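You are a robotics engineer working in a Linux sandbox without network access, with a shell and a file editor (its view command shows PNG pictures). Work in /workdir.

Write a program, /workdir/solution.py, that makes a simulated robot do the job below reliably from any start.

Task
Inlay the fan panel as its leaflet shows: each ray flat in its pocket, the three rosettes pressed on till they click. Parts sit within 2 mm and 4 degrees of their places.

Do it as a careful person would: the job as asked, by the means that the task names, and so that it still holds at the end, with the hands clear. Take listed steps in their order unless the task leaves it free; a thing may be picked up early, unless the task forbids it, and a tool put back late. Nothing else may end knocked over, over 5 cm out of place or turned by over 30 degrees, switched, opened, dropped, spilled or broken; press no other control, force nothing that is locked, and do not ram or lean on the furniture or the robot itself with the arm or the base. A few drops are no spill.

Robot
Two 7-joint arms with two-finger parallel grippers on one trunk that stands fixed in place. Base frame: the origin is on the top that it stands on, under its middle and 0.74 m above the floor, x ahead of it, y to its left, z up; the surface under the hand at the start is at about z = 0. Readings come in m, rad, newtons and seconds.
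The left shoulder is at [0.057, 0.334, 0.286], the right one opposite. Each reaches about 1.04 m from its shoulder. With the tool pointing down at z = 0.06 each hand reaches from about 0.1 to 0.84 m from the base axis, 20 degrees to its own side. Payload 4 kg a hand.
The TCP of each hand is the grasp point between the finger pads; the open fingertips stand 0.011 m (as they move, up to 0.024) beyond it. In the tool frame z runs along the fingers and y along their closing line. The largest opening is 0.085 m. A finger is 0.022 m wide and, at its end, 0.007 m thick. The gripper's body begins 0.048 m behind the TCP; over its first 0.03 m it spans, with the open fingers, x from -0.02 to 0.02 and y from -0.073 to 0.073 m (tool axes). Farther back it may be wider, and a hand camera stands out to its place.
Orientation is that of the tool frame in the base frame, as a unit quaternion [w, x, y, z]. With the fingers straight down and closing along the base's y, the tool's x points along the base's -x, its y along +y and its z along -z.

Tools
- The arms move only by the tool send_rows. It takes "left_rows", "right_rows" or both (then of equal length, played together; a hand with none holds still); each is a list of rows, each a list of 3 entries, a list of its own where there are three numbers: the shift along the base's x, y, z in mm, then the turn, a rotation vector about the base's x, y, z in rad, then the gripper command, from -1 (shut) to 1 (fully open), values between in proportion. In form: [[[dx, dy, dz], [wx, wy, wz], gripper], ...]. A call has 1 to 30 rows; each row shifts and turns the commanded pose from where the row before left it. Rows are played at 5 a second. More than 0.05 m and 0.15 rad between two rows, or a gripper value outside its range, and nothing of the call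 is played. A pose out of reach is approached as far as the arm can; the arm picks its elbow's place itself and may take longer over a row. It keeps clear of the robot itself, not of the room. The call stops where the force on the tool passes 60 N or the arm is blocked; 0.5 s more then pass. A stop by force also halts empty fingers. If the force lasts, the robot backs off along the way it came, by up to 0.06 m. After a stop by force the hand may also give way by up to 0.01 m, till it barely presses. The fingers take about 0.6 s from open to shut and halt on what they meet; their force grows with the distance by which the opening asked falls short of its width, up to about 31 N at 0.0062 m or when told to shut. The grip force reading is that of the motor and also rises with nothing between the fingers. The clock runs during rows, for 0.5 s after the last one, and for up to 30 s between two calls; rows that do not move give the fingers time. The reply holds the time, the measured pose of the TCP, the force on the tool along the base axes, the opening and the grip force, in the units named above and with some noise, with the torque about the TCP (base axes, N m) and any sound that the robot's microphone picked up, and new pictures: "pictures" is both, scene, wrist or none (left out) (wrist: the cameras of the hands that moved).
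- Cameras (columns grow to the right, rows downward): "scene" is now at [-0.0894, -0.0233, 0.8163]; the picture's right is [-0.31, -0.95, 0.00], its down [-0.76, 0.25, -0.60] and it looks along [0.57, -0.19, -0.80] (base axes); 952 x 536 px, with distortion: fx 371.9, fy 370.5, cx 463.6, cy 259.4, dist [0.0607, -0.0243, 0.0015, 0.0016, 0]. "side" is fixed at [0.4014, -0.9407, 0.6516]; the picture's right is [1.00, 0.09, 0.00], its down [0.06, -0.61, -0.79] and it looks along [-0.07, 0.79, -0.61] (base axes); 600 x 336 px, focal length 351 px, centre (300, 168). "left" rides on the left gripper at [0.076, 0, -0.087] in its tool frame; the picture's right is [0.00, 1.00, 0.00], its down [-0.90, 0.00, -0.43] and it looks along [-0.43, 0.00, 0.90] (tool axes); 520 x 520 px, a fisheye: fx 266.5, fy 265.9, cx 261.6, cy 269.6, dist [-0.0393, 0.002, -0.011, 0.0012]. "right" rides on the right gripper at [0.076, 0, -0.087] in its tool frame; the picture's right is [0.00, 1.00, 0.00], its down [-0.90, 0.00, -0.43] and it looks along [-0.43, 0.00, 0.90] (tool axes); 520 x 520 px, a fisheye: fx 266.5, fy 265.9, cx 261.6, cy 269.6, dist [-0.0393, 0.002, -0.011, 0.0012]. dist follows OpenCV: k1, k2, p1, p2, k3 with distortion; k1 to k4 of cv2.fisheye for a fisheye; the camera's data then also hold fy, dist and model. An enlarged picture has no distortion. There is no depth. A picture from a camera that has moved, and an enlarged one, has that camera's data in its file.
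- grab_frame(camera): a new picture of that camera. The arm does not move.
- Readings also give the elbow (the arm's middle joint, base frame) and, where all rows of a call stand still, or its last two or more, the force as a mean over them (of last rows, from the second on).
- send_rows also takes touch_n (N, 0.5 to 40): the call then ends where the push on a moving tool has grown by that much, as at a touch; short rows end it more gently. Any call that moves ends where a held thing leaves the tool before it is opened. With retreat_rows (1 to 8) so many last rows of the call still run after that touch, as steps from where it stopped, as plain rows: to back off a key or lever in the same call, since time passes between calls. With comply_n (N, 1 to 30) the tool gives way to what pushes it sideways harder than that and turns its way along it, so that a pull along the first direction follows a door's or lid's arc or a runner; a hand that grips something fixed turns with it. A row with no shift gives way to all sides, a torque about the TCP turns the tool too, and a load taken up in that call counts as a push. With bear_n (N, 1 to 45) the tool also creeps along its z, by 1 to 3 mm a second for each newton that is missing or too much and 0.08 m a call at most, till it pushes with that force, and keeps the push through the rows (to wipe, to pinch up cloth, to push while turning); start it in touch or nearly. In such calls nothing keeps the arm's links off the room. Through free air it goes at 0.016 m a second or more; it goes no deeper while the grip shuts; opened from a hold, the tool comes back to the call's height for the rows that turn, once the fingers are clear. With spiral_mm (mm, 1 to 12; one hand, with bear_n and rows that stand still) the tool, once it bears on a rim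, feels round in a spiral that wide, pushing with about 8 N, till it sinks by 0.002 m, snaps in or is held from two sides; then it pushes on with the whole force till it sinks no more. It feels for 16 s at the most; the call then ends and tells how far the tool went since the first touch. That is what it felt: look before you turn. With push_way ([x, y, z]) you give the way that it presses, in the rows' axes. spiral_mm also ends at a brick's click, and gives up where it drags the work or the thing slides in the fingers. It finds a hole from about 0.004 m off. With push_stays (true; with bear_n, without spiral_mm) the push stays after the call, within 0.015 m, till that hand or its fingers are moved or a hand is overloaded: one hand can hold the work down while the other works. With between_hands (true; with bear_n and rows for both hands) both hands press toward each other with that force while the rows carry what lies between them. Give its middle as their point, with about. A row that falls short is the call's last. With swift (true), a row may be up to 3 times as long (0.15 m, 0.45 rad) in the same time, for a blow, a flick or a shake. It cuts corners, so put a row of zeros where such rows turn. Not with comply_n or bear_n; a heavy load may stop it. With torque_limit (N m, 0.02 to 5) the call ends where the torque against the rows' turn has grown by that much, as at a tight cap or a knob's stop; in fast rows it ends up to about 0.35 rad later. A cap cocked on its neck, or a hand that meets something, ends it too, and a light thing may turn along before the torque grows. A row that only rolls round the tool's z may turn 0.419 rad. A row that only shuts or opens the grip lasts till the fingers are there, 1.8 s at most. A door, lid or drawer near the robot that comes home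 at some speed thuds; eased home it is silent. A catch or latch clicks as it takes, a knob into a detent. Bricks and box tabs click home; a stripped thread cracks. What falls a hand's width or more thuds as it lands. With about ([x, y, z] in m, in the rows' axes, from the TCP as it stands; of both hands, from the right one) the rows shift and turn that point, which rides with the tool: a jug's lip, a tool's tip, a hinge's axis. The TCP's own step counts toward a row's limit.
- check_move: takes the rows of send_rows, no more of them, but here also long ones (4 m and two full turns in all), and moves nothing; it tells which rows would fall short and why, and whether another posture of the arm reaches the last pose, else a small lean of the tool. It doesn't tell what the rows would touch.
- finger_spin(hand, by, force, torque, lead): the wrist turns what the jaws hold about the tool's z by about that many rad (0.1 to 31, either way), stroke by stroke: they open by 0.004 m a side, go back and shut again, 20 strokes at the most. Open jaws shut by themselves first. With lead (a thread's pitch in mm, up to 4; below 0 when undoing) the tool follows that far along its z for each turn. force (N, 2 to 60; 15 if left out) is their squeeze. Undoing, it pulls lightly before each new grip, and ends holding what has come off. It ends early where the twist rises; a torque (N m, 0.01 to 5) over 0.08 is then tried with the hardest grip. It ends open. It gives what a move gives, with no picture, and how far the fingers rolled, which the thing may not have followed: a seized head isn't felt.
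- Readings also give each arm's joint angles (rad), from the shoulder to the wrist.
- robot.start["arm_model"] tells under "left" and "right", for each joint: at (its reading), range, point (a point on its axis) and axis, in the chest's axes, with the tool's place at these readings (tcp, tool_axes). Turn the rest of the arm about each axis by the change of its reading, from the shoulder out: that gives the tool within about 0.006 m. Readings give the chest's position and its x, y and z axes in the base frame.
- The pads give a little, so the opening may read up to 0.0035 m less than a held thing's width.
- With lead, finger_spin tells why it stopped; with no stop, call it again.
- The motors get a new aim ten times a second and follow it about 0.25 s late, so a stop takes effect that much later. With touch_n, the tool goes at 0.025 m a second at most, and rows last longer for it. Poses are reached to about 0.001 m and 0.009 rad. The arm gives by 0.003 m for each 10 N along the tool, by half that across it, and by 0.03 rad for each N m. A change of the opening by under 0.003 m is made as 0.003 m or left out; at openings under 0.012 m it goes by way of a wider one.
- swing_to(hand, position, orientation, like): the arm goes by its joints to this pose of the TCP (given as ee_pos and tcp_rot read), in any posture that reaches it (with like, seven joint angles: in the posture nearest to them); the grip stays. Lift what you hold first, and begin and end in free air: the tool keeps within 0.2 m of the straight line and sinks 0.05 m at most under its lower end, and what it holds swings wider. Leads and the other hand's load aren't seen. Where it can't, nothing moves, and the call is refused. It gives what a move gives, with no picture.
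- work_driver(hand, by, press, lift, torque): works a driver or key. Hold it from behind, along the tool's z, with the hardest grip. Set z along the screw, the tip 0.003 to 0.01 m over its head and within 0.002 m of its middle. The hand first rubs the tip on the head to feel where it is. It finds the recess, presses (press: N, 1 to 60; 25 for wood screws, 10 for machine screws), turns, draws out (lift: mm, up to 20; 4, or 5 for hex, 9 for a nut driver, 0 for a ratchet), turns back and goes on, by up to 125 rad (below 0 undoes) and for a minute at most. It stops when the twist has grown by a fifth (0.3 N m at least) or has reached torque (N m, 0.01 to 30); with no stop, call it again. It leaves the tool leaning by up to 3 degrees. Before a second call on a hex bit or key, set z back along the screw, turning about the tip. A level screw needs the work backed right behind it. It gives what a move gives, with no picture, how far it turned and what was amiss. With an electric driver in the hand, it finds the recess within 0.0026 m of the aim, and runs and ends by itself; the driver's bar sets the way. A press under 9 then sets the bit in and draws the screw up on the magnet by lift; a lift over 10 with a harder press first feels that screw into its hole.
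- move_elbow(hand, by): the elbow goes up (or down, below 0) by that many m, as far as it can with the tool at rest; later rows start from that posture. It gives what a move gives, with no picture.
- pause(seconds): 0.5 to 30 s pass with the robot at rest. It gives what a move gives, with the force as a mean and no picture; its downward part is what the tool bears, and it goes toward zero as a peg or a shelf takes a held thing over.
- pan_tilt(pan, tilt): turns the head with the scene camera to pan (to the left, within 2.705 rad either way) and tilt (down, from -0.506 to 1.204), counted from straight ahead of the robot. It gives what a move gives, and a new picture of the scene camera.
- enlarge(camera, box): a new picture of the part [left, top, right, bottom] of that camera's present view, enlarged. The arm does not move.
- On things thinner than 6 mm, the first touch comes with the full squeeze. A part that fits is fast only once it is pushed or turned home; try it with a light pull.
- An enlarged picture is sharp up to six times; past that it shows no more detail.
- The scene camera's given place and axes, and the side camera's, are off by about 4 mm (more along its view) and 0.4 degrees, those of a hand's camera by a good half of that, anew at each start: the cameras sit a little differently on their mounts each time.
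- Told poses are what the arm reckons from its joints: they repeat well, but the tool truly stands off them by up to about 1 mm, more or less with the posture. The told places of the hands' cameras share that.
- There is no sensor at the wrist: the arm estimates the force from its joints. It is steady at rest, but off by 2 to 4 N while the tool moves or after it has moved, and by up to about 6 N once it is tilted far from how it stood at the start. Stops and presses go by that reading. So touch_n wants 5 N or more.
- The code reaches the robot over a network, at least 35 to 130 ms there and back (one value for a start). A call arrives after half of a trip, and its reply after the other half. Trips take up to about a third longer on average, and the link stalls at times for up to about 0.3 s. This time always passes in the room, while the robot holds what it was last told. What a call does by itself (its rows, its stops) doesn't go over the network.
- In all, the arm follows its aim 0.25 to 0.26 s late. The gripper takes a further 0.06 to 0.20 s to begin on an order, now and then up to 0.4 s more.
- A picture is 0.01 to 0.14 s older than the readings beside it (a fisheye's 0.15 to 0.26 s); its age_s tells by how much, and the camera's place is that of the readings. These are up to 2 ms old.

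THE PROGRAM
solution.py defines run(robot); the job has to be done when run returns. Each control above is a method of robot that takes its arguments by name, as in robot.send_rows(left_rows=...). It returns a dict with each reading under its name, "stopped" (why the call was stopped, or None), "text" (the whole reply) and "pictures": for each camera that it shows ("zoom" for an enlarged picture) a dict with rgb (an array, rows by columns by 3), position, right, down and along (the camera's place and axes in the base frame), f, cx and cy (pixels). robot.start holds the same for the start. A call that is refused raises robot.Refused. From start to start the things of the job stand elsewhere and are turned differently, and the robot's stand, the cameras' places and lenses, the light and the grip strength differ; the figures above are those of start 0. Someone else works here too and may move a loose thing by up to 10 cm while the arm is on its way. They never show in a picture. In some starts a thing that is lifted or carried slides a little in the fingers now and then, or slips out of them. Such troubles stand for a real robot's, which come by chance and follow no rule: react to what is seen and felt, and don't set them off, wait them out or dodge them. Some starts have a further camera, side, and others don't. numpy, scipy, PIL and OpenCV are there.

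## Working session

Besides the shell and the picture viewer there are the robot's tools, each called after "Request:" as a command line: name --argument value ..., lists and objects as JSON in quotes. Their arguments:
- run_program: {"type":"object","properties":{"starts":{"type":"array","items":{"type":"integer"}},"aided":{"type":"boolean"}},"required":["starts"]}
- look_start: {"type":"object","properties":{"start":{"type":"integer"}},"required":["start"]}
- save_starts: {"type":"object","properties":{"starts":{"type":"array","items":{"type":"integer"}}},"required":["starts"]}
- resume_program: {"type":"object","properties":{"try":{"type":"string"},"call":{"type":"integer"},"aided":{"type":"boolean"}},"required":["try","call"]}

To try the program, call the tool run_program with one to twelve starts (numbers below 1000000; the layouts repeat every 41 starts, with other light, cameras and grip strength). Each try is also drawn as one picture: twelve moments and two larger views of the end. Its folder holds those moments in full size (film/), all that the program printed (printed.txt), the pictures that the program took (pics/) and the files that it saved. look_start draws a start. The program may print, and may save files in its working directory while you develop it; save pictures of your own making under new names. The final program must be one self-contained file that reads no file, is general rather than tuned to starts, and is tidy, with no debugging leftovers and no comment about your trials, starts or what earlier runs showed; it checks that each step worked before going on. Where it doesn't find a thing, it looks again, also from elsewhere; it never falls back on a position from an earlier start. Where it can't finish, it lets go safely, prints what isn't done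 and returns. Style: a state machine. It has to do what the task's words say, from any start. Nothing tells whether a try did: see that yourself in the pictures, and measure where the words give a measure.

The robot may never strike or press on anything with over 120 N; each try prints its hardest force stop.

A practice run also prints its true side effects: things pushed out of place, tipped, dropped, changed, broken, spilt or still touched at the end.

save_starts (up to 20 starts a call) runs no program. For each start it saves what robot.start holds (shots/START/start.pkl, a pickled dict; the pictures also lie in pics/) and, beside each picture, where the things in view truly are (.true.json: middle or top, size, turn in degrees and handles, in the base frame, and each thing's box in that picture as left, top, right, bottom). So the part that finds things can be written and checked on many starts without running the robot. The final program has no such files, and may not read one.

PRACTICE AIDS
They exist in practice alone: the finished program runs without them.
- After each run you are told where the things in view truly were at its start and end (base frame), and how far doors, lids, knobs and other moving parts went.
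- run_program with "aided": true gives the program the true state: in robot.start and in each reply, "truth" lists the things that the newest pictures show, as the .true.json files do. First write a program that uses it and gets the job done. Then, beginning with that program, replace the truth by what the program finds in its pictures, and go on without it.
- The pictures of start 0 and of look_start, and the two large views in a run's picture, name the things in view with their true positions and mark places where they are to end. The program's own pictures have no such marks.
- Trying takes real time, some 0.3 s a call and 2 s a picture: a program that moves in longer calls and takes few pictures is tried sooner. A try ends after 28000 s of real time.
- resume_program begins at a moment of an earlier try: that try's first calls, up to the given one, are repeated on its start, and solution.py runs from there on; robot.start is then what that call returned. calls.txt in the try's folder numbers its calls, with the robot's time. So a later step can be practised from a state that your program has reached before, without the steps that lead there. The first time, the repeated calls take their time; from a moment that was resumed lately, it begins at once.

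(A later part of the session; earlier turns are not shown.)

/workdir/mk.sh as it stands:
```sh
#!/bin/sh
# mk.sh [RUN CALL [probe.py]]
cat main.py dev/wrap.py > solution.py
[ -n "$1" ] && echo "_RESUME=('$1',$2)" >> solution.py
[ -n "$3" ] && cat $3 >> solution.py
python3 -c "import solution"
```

```bash
cd /workdir && sed -n 860,1200p main.py
```

```text
class Stuck(Exception):
    """The job can't go on."""


@dataclass(eq=False)
class Plan:
    hand: Hand
    part: Part
    place: Place
    grip: np.ndarray        # the tool in the part's frame
    cost: float
    petal: int = 0          # which of the place's poses the part is to take
    rest: object = None     # for a toppled part, the tool's pose that lays it down upright
    retries: int = 0        # how often the part has been brought to its place anew in this grip

    @property
    def pick(self):
        return self.part.pose @ self.grip

    @property
    def held(self):
        """The part's pose while it is in the fingers."""
        return self.hand.pose @ inv(self.grip)

    def home(self, panel):
        return self.place.poses(panel)[self.petal]

    def touch(self, panel):
        """The tool's pose with its shut fingertips on the middle of the part at home."""
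        return self.home(panel) @ tips_at(self.grip, 0, PART_HEIGHT)

    def ends(self, panel):
        """The tool's poses at the end of the move."""
        return [self.home(panel) @ self.grip, self.touch(panel)] if self.rest is None else [self.rest]


class Job:
    """The state machine: each state is a method that returns the next one, or None at the end."""

    def __init__(self, robot):
        self.robot = robot
        self.hands = [Hand(robot, "right"), Hand(robot, "left")]
        self.places = leaflet_places()
        self.panel = None
        self.leaflet = None
        self.loose = []
        self.beds = []                      # where parts have lain, so that there is room for one
        self.plan = None
        self.holding = False
        self.searches = 0

    def run(self):
        state = self.find_panel
        try:
            for _ in range(MOST_STEPS):
                state = state()
                if state is None:
                    break
        except (Stuck, self.robot.Refused) as reason:
            print(f"Stopping: {reason}")
        self.let_go()
        missing = [place.name for place in self.places if not place.filled]
        print("Not done: " + ", ".join(missing) if missing else "The fan panel is inlaid.")

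    # ---- helpers

    def travel(self, hand, goal, load=None):
        """Bring a hand to a pose, never lower on the way than at the higher end."""
        top = max(hand.pose[2, 3], goal[2, 3]) if load is not None else max(min(hand.pose[2, 3], 130), goal[2, 3], 105)
        return hand.move(*self.way(hand, hand.pose, hand.yaw, goal, min(top, 130), load))

    def way(self, hand, start, yaw, goal, floor, load=None):
        """Goals from a start to a pose that cross the table with the TCP at the floor's height or over.

        A load tilts while a leaning hand turns, so the way is raised by as much as its end would dip.
        """
        distance, angle = gap(start, goal)
        if distance < 25 and angle < 0.3:
            return [goal]
        up, over = (raised(pose, max(floor - pose[2, 3], 0)) for pose in (start, goal))
        across, dip = hand.route(up, yaw, over, self.leaflet, load), 0.0
        if load is not None:
            dip = CARRY_Z - min(put(pose, load)[:, 2].min() for pose in hand.path(up, yaw, across, 400)[0])
        goals = [raised(pose, max(dip, 0)) for pose in [up] + across] + [goal]
        return [pose for before, pose in zip([start] + goals, goals) if max(gap(before, pose)) > 0.01]

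    def look_pose(self, hand, x, y, z=LOOK_Z, yaw=0.0):
        """A pose from which the hand's camera looks down on (x, y), or as near to that as it reaches."""
        least = hand.side * hand.bearing(level(x, y) @ DOWN) + 0.5
        pose = level(x, y, z, hand.side * max(hand.side * yaw, least)) @ level(x=10) @ DOWN
        for _ in range(40):
            if hand.reaches(pose):
                break
            outward = (put(pose, WRIST) - hand.shoulder) * (1, 1, 0)
            pose = frame(outward / norm(outward) * (10 if norm(outward) < 400 else -10)) @ pose
        return pose

    def park(self, hand):
        """Take a hand out of the way, and set its arm right."""
        if hand.parked:
            return
        goal = level(400, 570 * hand.side, PARK_Z, np.clip(hand.yaw * hand.side, 1.3, 5.5) * hand.side) @ DOWN
        if not self.travel(hand, goal):
            hand.move(raised(hand.pose, PARK_Z - hand.pose[2, 3]))
        with suppress(self.robot.Refused):
            hand.swing(goal)
        hand.parked = True

    def make_way_for(self, hand):
        for other in self.hands:
            if other is not hand:
                self.park(other)

    def inlaid(self):
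        return [place for place in self.places if place.filled]

    def sight_panel(self, hand, in_the_way):
        """The panel's pose as the hand sees it past these solids, or None if it has gone from its place."""
        view = hand.wide_view()
        view.hide(in_the_way)
        panel, support = fit_panel(view, level(*self.panel[:2, 3], 0, yaw_of(self.panel)), self.inlaid())
        return panel if support > 0.7 else None

    def search_panel(self, hands):
        """Look for the panel from one place after another; gives the view that shows it."""
        for hand in hands:
            spots = [None] + [(x, y * hand.side) for y in (50, 220) for x in (330, 450)]
            for spot in spots:
                if spot is not None:
                    self.make_way_for(hand)
                    self.travel(hand, self.look_pose(hand, *spot, SEARCH_Z, 0.4 * hand.side))
                view = hand.wide_view()
                view.hide(self.plan.part.shape.solids(self.plan.held) if self.holding else [])
                panel = find_panel(view, self.inlaid())
                if panel is not None:
                    self.panel = panel
                    return view
        raise Stuck("the panel is not to be seen")

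    def wanted(self):
        """The empty places of the leaflet's present step."""
        empty = [place for place in self.places if not place.filled]
        return [place for place in empty if place.step == min(other.step for other in empty)]

    def note_parts(self, hand):
        """Add what the hand's camera shows now to the loose parts."""
        kinds = {(place.shape, place.wood): None for place in self.places if not place.filled}
        for part in find_parts(hand.wide_view(), kinds, hand.oak, self.panel, self.inlaid()):
            middle = part.pose[:3, 3]
            if any(place.filled and place.shape is part.shape and place.miss(self.panel, part.pose)[0] < 15
                   for place in self.places):
                continue
            same = [other for other in self.loose if norm(other.pose[:2, 3] - middle[:2]) < 22]
            if all(part.support > other.support for other in same):
                self.loose = [other for other in self.loose if other not in same] + [part]

    def strain(self, hand, pose):
        """The cost of a tool pose low over the work: infinite out of reach, high in a tight spot."""
        if not (hand.reaches(pose) and hand.reaches(raised(pose, HOVER))):
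            return np.inf
        wrist = put(pose, WRIST)
        crossing = np.clip(-hand.side * wrist[1] / 100 - 1.5, 0, 1) * (7 + 0.25 * max(290 - wrist[0], 0))
        stretch = 0.5 * max(norm(wrist - hand.shoulder) - 690, 0)
        return (60 * max(hand.winding(pose)[1] - 2.5, 0) ** 2 + 1.5 * max(15 - clearance([pose], self.leaflet), 0)
                + crossing + stretch + 25 * sum(wrists_apart(pose, other) < 70 for other in hand.shunned))

    def averted(self, tool):
        """How far the hand's camera stands away from the panel's middle: 0 on its side, 2 opposite."""
        x, y, _ = put(inv(tool) @ self.panel, PANEL_MIDDLE)
        return 1 - x / np.hypot(x, y)

    def plans(self, parts, places):
        """The ways to bring one of the parts to one of the places, the easiest first.

        A way also costs what it leaves for the other parts and places; a part on the panel goes first.
        """
        plans, least = [], np.full((len(parts), len(places)), 3 * MOST_COST)
        for hand, (row, part) in product(self.hands, enumerate(parts)):
            for lean, grip in part.shape.grips():
                pick = part.pose @ grip
                cost = self.strain(hand, pick) + abs(lean) + 0.5 * max(-lean, 0)
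                cost += 0.3 * abs(hand.winding(pick)[0] - hand.yaw)
                for column, place in enumerate(places) if cost < MOST_COST else ():
                    for petal, home in enumerate(place.poses(self.panel)):
                        turn = abs(hand.winding(home @ grip)[0] - hand.winding(pick)[0])
                        total = cost + self.strain(hand, home @ grip) + turn + 2.5 * self.averted(home @ grip)
                        if total < MOST_COST:
                            plans.append(Plan(hand, part, place, grip, total, petal))
                            least[row, column] = min(least[row, column], total)
        for plan in plans:
            rest = np.delete(np.delete(least, parts.index(plan.part), 0), places.index(plan.place), 1)
            plan.cost = 1.05 * plan.cost + rest[linear_sum_assignment(rest)].sum()
        stray = [part for part in parts if outside(PANEL_OUTLINE, self.panel, part.pose[:3, 3]) < 15]
        return sorted(plans, key=lambda plan: (plan.part not in stray, plan.cost))

    def turnovers(self, parts, place):
        """The ways to set one of the toppled parts upright where there is room for it, the easiest first."""
        plans = []
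        for part in parts:
            others = [(PANEL_OUTLINE, self.panel)] + [(other.shape.outline, other.pose)
                                                      for other in self.loose if other is not part]
            spots = layers(*[(part.shape.outline * share, 0) for share in (0.3, 0.65, 1)])
            for bed in self.beds + [next(part.shape.resting(part.pose))]:
                room = min(outside(*other, spot) for other in others for spot in put(bed, spots))
                for hand, (lean, pick, rest) in product(self.hands, part.pinches(bed)):
                    cost = self.strain(hand, pick) + self.strain(hand, rest) + abs(lean) + 2 * np.clip(15 - room, 0, 25)
                    if cost < MOST_COST:
                        plans.append(Plan(hand, part, place, inv(part.pose) @ pick, cost, rest=rest))
        return sorted(plans, key=lambda plan: plan.cost)

    def next_plan(self, parts, places):
        """The plan to follow for these parts and places, or None."""
        return self.first_workable(self.turnovers([part for part in parts if toppled(part.pose)], places[0])
                                   + self.plans([part for part in parts if not toppled(part.pose)], places))

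    def stations(self, plan):
        """The poses from which to measure a part: over its grip, and first from beside it if it is a ray."""
        over = plan.pick @ level(z=-HOVER)
        beside = min((frame(sign * 55 * over[:3, 1] * (1, 1, 0) + (0, 0, 15)) @ over for sign in (1, -1)),
                     key=partial(self.strain, plan.hand))
        return [beside, over] if plan.part.shape is RAY and self.strain(plan.hand, beside) < MOST_COST else [over]

    def first_workable(self, plans):
        """The first plan whose whole way the arm can follow, or None."""
        refused = []
        for plan in plans:
            hand, (end, *after) = plan.hand, plan.ends(self.panel)
            if any(other is hand and min(wrists_apart(pose, plan.pick), wrists_apart(pose, end)) < 25
                   for other, pose in refused):
                continue
            self.make_way_for(hand)
            stations = self.stations(plan)
            fetch = self.way(hand, hand.pose, hand.yaw, stations[0], 105) + stations[1:] + [plan.pick]
            yaw = hand.path(hand.pose, hand.yaw, fetch, 400, 0.8)[1]
            bring = self.way(hand, plan.pick, yaw, end, CARRY_Z + plan.grip[2, 3], self.load(plan))
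            if hand.can_follow(fetch + bring + after):
                return plan
            refused.append((hand, end if hand.can_follow(fetch) else plan.pick))
            if len(refused) == 40:
                break
        return None

    @staticmethod
    def load(plan):
        """The held part's outline in the tool's frame."""
        return put(inv(plan.grip), layers((plan.part.shape.outline, 5)))

    def sight_held(self):
        """The pose of the part between the fingers, or None if it is not there."""
        plan = self.plan
        hand, shape = plan.hand, plan.part.shape
        if hand.opening < 8:
            return None
        view = hand.close_view(shape, plan.held, 7)
        pose, support = fit_part([view], shape, plan.held, HELD_RAY if shape is RAY else HELD)
        if shape is RAY and support < 0.8:
            slipped = fit_part([view], shape, plan.held, SLIPPED_RAY)
            if slipped[1] > support + 0.1:
                pose, support = slipped
        return pose if support > 0.55 else None

    def measure_grip(self):
        """Note how the part sits in the fingers; tells whether it is still there."""
        pose = self.sight_held()
        if pose is not None:
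            self.plan.grip = inv(pose) @ self.plan.hand.pose
        return pose is not None

    def count_attempt(self):
        self.plan.place.attempts += 1
        if self.plan.place.attempts > MOST_ATTEMPTS:
            raise Stuck(f"the {self.plan.place.name} won't go home")

    def reach_in(self):
        """Bring the open fingers to the grip; tells whether nothing was in their way."""
        hand, pick = self.plan.hand, self.plan.pick
        hand.move(pick @ level(z=-30), pick @ level(z=-15), step=15)
        return hand.feel(pick, 8, near=3)

    def release(self, height=HOVER):
        """Open the fingers just clear of the handle and rise."""
        hand = self.plan.hand
        hand.open_to(max(hand.opening, self.plan.part.shape.width) + 7)
        self.holding = False
        hand.move(raised(hand.pose, 16), raised(hand.pose, height), step=12)

    def set_down(self):
        """Put the held part back where it lay."""
        plan = self.plan
        hand = plan.hand
        hand.move(raised(hand.pose, 2 * CARRY_Z - plan.held[2, 3]), step=12)
        self.travel(hand, raised(plan.pick, 2 * CARRY_Z - plan.part.pose[2, 3]), self.load(plan))
        hand.feel(raised(hand.pose, -max(plan.held[2, 3], 0)), 6)
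        plan.part.pose = plan.held
        self.release()

    def look_over(self, hand, point):
        self.travel(hand, self.look_pose(hand, *point[:2], yaw=hand.yaw))

    def let_go(self):
        if self.holding:
            self.set_down()
        for hand in self.hands:
            self.park(hand)

    # ---- states

    def find_panel(self):
        self.search_panel(self.hands)
        return self.calibrate_cameras

    def calibrate_cameras(self):
        """Each hand sights the panel from three sides, which tells how its camera sits on its mount."""
        for hand in self.hands:
            self.make_way_for(hand)
            for _ in range(3):
                x, y, _ = put(self.panel, PANEL_MIDDLE)
                views, sightings = [], []
                for aside, z, yaw in ((0, LOOK_Z, 0.4), (110, 170, 1.6), (0, LOOK_Z, 3.1)):
                    if not self.travel(hand, self.look_pose(hand, x, y + aside * hand.side, z, yaw * hand.side)):
                        self.park(hand)
                        break
                    views.append(hand.wide_view())
                    spread, reaches = (20, 20, 8, 0.02, 0.02, 0.1), (8, 6, 4, 2, 2)
                    panel, support = fan_fits(views[-1], self.panel, (), spread, reaches)[0]
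                    if support < 0.75:
                        self.search_panel([hand])
                        break
                    sightings.append((views[-1].told, views[-1].inverse @ panel))
                else:
                    error, panel, misfit = calibrate(sightings)
                    if misfit < 2.5:
                        break
            else:
                raise Stuck(f"the {hand.name} camera's views of the panel disagree")
            hand.camera_error, self.panel = error, panel
            border = put(panel, layers((inset(PANEL_OUTLINE[:61], 7)[2:-2], PANEL_TOP)))
            hand.oak = views[0].median(tones(views[0].rgb), border)
            if self.leaflet is None:
                self.leaflet = find_leaflet([hand.first_view] + views, hand.oak)
```

```bash
cd /workdir && sed -n 1200,1481p main.py
```

```text
                self.leaflet = find_leaflet([hand.first_view] + views, hand.oak)
        return self.survey

    def survey(self):
        """Look over both sides of the panel, and over the panel itself if that is not enough."""
        self.searches += 1
        if self.searches > 4:
            raise Stuck(f"no part for the {self.wanted()[0].name} is in sight and in reach")
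        self.loose = []
        _, middle, _ = put(self.panel, PANEL_MIDDLE)
        for hand in sorted(self.hands, key=lambda hand: hand.parked):
            self.make_way_for(hand)
            hand.open_to(85)
            spots = [(300, 360), (460, 360)]
            if self.searches > 1:
                spots = [(330, 60), (470, 130), (480, 440), (300, 480), (250, 250)]
            for x, aside in spots:
                yaw = hand.side * (0.3 if self.searches < 3 else 1.2 * (self.searches - 2))
                self.travel(hand, self.look_pose(hand, x, middle + aside * hand.side, yaw=yaw))
                self.note_parts(hand)
        return self.choose

    def choose(self):
        """Pick the part, place, hand and grip for the next move of the leaflet's present step."""
        places = self.wanted()
        if not places:
            return None
        for hand in self.hands:
            if hand.twisted:
                self.park(hand)
        parts = [part for part in self.loose if (part.shape, part.wood) == (places[0].shape, places[0].wood)]
        self.plan = self.next_plan(parts, places)
        return self.survey if self.plan is None else self.approach

    def approach(self):
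        """Measure the part from close by, till hand and part agree."""
        self.count_attempt()
        for _ in range(3):
            plan = self.plan
            hand, part = plan.hand, plan.part
            hand.grip = (part.shape.width + 18) / 42.5 - 1
            views, pose = [], part.pose
            for station in self.stations(plan):
                if not self.travel(hand, station):
                    hand.shunned += [station, plan.pick]
                    self.park(hand)
                    return self.choose
                view = hand.close_view(part.shape, pose, 14)
                found, support = either_way_up(partial(fit_part, views + [view], part.shape), part.shape, pose, LYING)
                if support > 0.55:
                    views, pose = views + [view], found
            if view not in views or wood_at(view, part.shape, pose, hand.oak) != part.wood:
                return self.look_around
            distance, angle = gap(part.pose, pose)
            part.pose, part.missed = pose, part.missed and distance < 8
            if (distance < 12 and angle < 0.25 and self.strain(hand, plan.pick) < MOST_COST
                    and hand.can_follow([plan.pick @ level(z=-30), plan.pick])):
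                return self.turn_over if plan.rest is not None else self.tip if part.missed else self.grasp
            self.plan = self.next_plan([part], [plan.place])
            if self.plan is None:
                self.loose.remove(part)
                return self.choose
        return self.choose

    def look_around(self):
        """The part is not where it was thought to be: look over that neighbourhood again."""
        hand, part = self.plan.hand, self.plan.part
        self.loose = [other for other in self.loose if other is not part]
        hand.grip = 1.0
        self.look_over(hand, part.pose[:3, 3])
        self.note_parts(hand)
        return self.choose

    def turn_over(self):
        """Pinch the toppled part by its raised rim, and lean it on its other rim to fall flat."""
        plan = self.plan
        hand = plan.hand
        hand.open_to(plan.part.shape.wall + 19)
        self.reach_in()
        hand.open_to(0)
        hand.move(raised(hand.pose, CARRY_Z), step=10)
        if hand.opening < 1.5:
            return self.look_around
        self.travel(hand, raised(plan.rest, CARRY_Z), self.load(plan))
        hand.move(raised(hand.pose, 20 - CARRY_Z), step=12)
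        hand.feel(raised(hand.pose, -30), 6)
        plan.part.pose = plan.held
        hand.open_to(hand.opening + 8)
        hand.move(hand.pose @ level(z=-HOVER), step=6)
        return self.look_around

    def tip(self):
        """Stroke down over the rim of a part that offered no handle: that tips it if it balances upside down."""
        hand, pick = self.plan.hand, self.plan.pick
        over = raised(pick @ level(y=self.plan.part.shape.half_width - 15), 8)
        hand.grip = -1.0
        hand.move(raised(over, 15), over, step=8)
        hand.move(raised(over @ level(y=26), -19), step=4, touch_n=10)
        hand.move(raised(hand.pose, HOVER), step=12)
        return self.look_around

    def grasp(self):
        plan = self.plan
        hand, part = plan.hand, plan.part
        self.holding = self.reach_in()
        if self.holding:
            hand.open_to(0)
        part.missed = not self.holding or abs(hand.opening - part.shape.width) > 4
        if not part.missed and self.measure_grip():
            self.beds.append(next(part.shape.resting(part.pose)))
            return self.carry
        self.release()
        return self.approach

    def carry(self):
        """Bring the part over its place."""
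        plan = self.plan
        hand, home = plan.hand, plan.home(self.panel)
        goal = raised(home, CARRY_Z - home[2, 3]) @ plan.grip
        arrived = self.travel(hand, goal, self.load(plan))
        if not self.measure_grip():
            return self.lost
        return self.align if arrived else self.put_back

    def lost(self):
        """The part has left the fingers, or can't be made out in them."""
        if self.plan.hand.opening > 8:
            self.set_down()
        self.plan.part.pose = self.plan.held
        self.holding = False
        return self.look_around

    def align(self):
        """Measure the panel from over the place, bring the part just over it, and see that nothing shifted."""
        plan = self.plan
        hand, shape = plan.hand, plan.part.shape
        panel = self.sight_panel(hand, shape.solids(plan.held))
        if panel is None:
            return self.refind_panel
        self.panel = panel
        home = plan.home(panel)
        if shape.apart(plan.held, home) > 6:
            return self.retry
        goal = raised(home, shape.entry + 4)
        hand.move(raised(goal, 8) @ plan.grip, goal @ plan.grip, step=12)
        seen = self.sight_held()
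        if seen is None:
            return self.retry
        panel = self.sight_panel(hand, shape.solids(plan.held))
        slipped = shape.apart(plan.held, seen) > 1.2 or gap(plan.held, seen)[1] > 0.06
        if slipped or panel is None or shape.apart(plan.home(panel), home) > 4:
            return self.retry
        return self.lay_in if shape is RAY else self.press_on

    def refind_panel(self):
        hand = self.plan.hand
        hand.move(raised(hand.pose, 100))
        self.search_panel([hand])
        return self.retry

    def lower(self, force, slack):
        """Lower the held part to its home, feeling round if it lands on a rim; tells whether it went in."""
        plan = self.plan
        hand, goal = plan.hand, plan.home(self.panel) @ plan.grip
        hand.move(raised(goal, plan.part.shape.entry + 2), step=4)
        hand.move(raised(goal, -0.5), step=3, touch_n=force)
        for options in ({}, {"spiral_mm": 3}):
            if hand.pose[2, 3] - goal[2, 3] > slack:
                hand.bear(force, **options)
        hand.ease()
        return hand.pose[2, 3] - goal[2, 3] < slack

    def lay_in(self):
        """Lower the ray onto the floor of its pocket."""
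        if not self.lower(10, 3.5):
            return self.retry
        self.release(24)
        return self.press_flat

    def press_flat(self):
        """Press on the ray's ridge with the shut fingers; its height tells whether the ray lies flat."""
        plan = self.plan
        hand, touch = plan.hand, plan.touch(self.panel)
        plan.part.pose = plan.home(self.panel)
        hand.grip = -1.0
        hand.move(raised(touch, 12))
        hand.feel(raised(touch, -5), 6, near=6.7)
        plan.place.filled = abs(hand.pose[2, 3] - touch[2, 3]) < 1.7
        hand.move(raised(touch, 30))
        return self.tick_off

    def press_on(self):
        """Set the rosette on its peg and press till it clicks."""
        hand = self.plan.hand
        hand.clicked = False
        if not self.lower(10, 5):
            return self.retry
        for force in (14, 18, 22, 26, 30, 36, 44):
            if not hand.clicked:
                hand.bear(force)
        hand.ease()
        if not hand.clicked:
            return self.retry
        self.release()
        return self.check

    def retry(self):
        """Rise and come to the place anew, unless this grip has had its tries."""
        self.count_attempt()
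        plan = self.plan
        plan.retries += 1
        plan.hand.move(raised(plan.hand.pose, max(CARRY_Z - plan.held[2, 3], 0)), step=10)
        return self.carry if plan.retries <= MOST_RETRIES else self.put_back

    def put_back(self):
        """Put the part back, to be taken anew, and look at the panel and for anything that lies on it."""
        plan = self.plan
        hand = plan.hand
        hand.shunned.append(plan.home(self.panel) @ plan.grip)
        self.set_down()
        self.look_over(hand, put(self.panel, PANEL_MIDDLE))
        self.search_panel([hand])
        self.note_parts(hand)
        return self.choose

    def check(self):
        """See whether the rosette that was let go sits true on its peg."""
        plan = self.plan
        hand, part, place = plan.hand, plan.part, plan.place
        place.filled, part.pose = True, plan.home(self.panel)
        panel = self.sight_panel(hand, part.shape.solids(part.pose))
        pose, support = fit_part([hand.close_view(part.shape, part.pose, 8)], part.shape, part.pose, HELD)
        if panel is not None and support > 0.55:
            self.panel, part.pose = panel, pose
            if abs(yaw_of(inv(plan.home(panel)) @ pose)) > np.radians(1.5) and place.attempts < MOST_ATTEMPTS:
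                return self.true_up
        return self.tick_off

    def true_up(self):
        """Take the rosette by its boss again and turn it on its peg; it lags, so look and turn on."""
        plan = self.plan
        hand, home = plan.hand, plan.home(self.panel)
        plan.place.attempts += 3
        turned = home @ level(yaw=yaw_of(inv(home) @ plan.part.pose)) @ plan.grip
        hand.move(raised(turned, 16), turned, step=8)
        hand.open_to(0)
        for _ in range(6):
            pose = self.sight_held()
            if pose is None or abs(yaw_of(inv(pose) @ home)) < np.radians(0.7):
                break
            peg = level(*pose[:3, 3])
            hand.move(peg @ level(yaw=yaw_of(inv(pose) @ home)) @ inv(peg) @ hand.aim)
            plan.grip = inv(home) @ hand.pose
        self.release()
        return self.check

    def tick_off(self):
        place = self.plan.place
        if not place.filled:
            return self.choose
        self.loose.remove(self.plan.part)
        self.searches = 0
        for hand in self.hands:
            hand.shunned = []
        step_done = all(other.filled for other in self.places if other.step == place.step)
        return self.inspect if step_done and place.shape is RAY else self.choose

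    def inspect(self):
        """After a step with rays, see from above that each pocket so far holds the wood that belongs there."""
        hand = self.plan.hand
        self.look_over(hand, put(self.panel, PANEL_MIDDLE))
        view = self.search_panel([hand])
        wrong = [place for place in self.inlaid() if amiss(view, place, self.panel, hand.oak)]
        for place in wrong:
            place.filled = False
        if wrong:
            self.note_parts(hand)
        return self.choose


def run(robot):
    Job(robot).run()
```

```bash
cd /workdir && cp main.py dev/main_v7.py && ./mk.sh && tail -5 solution.py && cat dev/wrap.py | head -80
```

```text
        if _probe: _probe(job)
        else: job.run()
        print('PANEL',_six(job.panel))
    except Exception: print(_tb.format_exc())
    finally: _pk.dump(_LOG,open('log.pkl','wb')); _pk.dump(_SNAP,open('snaps.pkl','wb'))


# ---- development only
import pickle as _pk, time as _tm, traceback as _tb
_LOG=[]; _STATE=['']
import builtins as _b
def print(*a,**k):
    with open('dev.txt','a') as f: _b.print(*a,file=f)
    if str(a[0]).startswith(('Stopping','Not done','The ','Traceback')): _b.print(*a)
def _draw(view,edges,pose,label):
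    im=view.rgb.copy(); im[view.clear==0]=(im[view.clear==0]*0.8).astype(np.uint8)+np.array([0,0,40],np.uint8)
    if pose is not None:
        s=edges(view,pose); at=view.pixels(put(pose,s['point'] if s.dtype.names else s)); ok=view.pick(view.clear,at)>0
        for u,v in at[ok]: cv2.circle(im,(int(u*8),int(v*8)),6,(0,255,0),-1,cv2.LINE_AA,3)
    cv2.putText(im,label,(5,20),0,0.6,(255,255,0),2)
    return im
def _note(kind,view,edges,guess,pose,support):
    n=len(_LOG); cv2.imwrite(f'fit_{n:03d}_{_STATE[0]}.jpg',_draw(view,edges,pose,f'{n} {_STATE[0]} {kind} {support:.2f}')[...,::-1],[1,88])
    lens={k:v for k,v in view.lens.items() if k!='rgb'}
    _LOG.append(dict(kind=kind,state=_STATE[0],png=cv2.imencode('.png',view.rgb)[1],clear=cv2.imencode('.png',view.clear)[1],lens=lens,cam=view.pose,guess=guess,pose=pose,support=support,hand=view._hand))
    return n
_vi=View.__init__
def _vinit(s,picture,hand):
    _vi(s,picture,hand); s._hand=dict(name=hand.name,pose=hand.pose.copy(),opening=hand.opening,error=hand.camera_error,oak=hand.oak,truth=hand.reply.get('truth'))
View.__init__=_vinit
def _six(p): return np.r_[p[:3,3],np.degrees(turn_of(p))].round(1).tolist()
_fp=fit_part
def fit_part(views,shape,guess,spread):
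    pose,sup=_fp(views,shape,guess,spread); view=views[-1]
    tr=[t for t in view._hand['truth'] or [] if shape.name in t['name'] and norm(1000*np.array(t['centre'])-put(pose,(0,0,11.5)))<15]
    if tr: print('        truth-est',(1000*np.array(tr[0]['centre'])-put(pose,(0,0,11.5))).round(1),'yaw',tr[0]['yaw'],'tilt',tr[0]['tilt'])
    n=_note(shape.name,view,shape.edges,guess,pose,sup)
    print(f'    #{n} {shape.name} sup {sup:.2f} moved',_six(inv(guess)@pose),'at',pose[:3,3].round(1),'yaw %.1f tilt %.1f'%(np.degrees(yaw_of(pose)),np.degrees(tilt_of(pose))),'w %.1f'%view._hand['opening'])
    return pose,sup
_fl=fit_panel
_quiet=[False]
def fit_panel(view,guess,inlaid=(),*a,**k):
    pose,sup=_fl(view,guess,inlaid,*a,**k)
    if _quiet[0]: return pose,sup
    n=_note('panel',view,partial(panel_edges,inlaid=inlaid),guess,pose,sup); _LOG[-1]['inlaid']=[p.name for p in inlaid]
    print(f'    #{n} panel sup {sup:.2f}',_six(pose))
    return pose,sup
_fnd=find_panel
def find_panel(view,inlaid):
    _quiet[0]=True; pose=_fnd(view,inlaid); _quiet[0]=False
    n=_note('findpanel',view,partial(panel_edges,inlaid=inlaid),None,pose,0); print(f'    #{n} find panel',None if pose is None else _six(pose))
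    return pose
_mv=Hand.move
def _move(s,*goals,**k):
    ok=_mv(s,*goals,**k)
    if not ok or _STATE[0] in('lay_in','press_on','press_flat'): print('      move',ok,(s.pose-goals[-1])[:3,3].round(1),np.degrees(turn_of(s.pose@inv(goals[-1]))).round(1), '' if ok else ('to',goals[-1][:3,3].round(),s.reply[s.name+'_joint angles']))
    return ok
Hand.move=_move
_fps=find_parts
def find_parts(view,kinds,oak,*a):
    parts=_fps(view,kinds,oak,*a)
    n=_note('wide',view,lambda v,p:np.vstack([np.zeros((1,3))]+[put(q.pose,q.shape.edges(v,q.pose)['point']) for q in parts]),None,np.eye(4),0)
    print(f'    #{n} parts',[(q.wood[0]+q.shape.name[0],*q.pose[:2,3].round().astype(int).tolist(),round(float(q.support),2)) for q in parts])
    return parts
_wa=wood_at
def wood_at(view,shape,pose,oak):
    w=_wa(view,shape,pose,oak)
    if view.lens.get('model')!='fisheye':
        spots=np.vstack([layers((shape.outline*share,10)) for share in (0.2,0.35,0.5,0.65,0.8)]); px=view.pixels(put(pose,spots))
        c,r=np.rint(px[view.pick(view.clear,px)>0]).astype(int).T
        if len(c): print('      tone',w,(tones(np.median(view.rgb[r,c],0))-oak).round(2))
    return w
_ff=fan_fits
def fan_fits(view,guess,inlaid,*o):
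    q=_quiet[0]; _quiet[0]=True; fits=_ff(view,guess,inlaid,*o); _quiet[0]=q
    if not q: n=_note('panel',view,partial(panel_edges,inlaid=inlaid),guess,*fits[0]); _LOG[-1]['inlaid']=[]
    print('      fan',_six(fits[0][0]),[round(float(f[1]),2) for f in fits[:3]]); return fits
_am=amiss
def amiss(view,place,panel,oak):
    seen=tones(view.median(view.rgb,place.shape.face(panel@place.pose)))-oak; a=_am(view,place,panel,oak)
    print('      amiss',a,place.name,'%.1f'%(unlikeness(seen,place.wood)-min(unlikeness(seen,o) for o in (*WOODS,'oak','shaded oak') if o!=place.wood))); return a
_cal=calibrate
def calibrate(s):
    e,p,m=_cal(s); print('    calib',np.r_[e[:3,3],np.degrees(turn_of(e))].round(2),_six(p),round(m,2)); return e,p,m
_send=Hand.send
```

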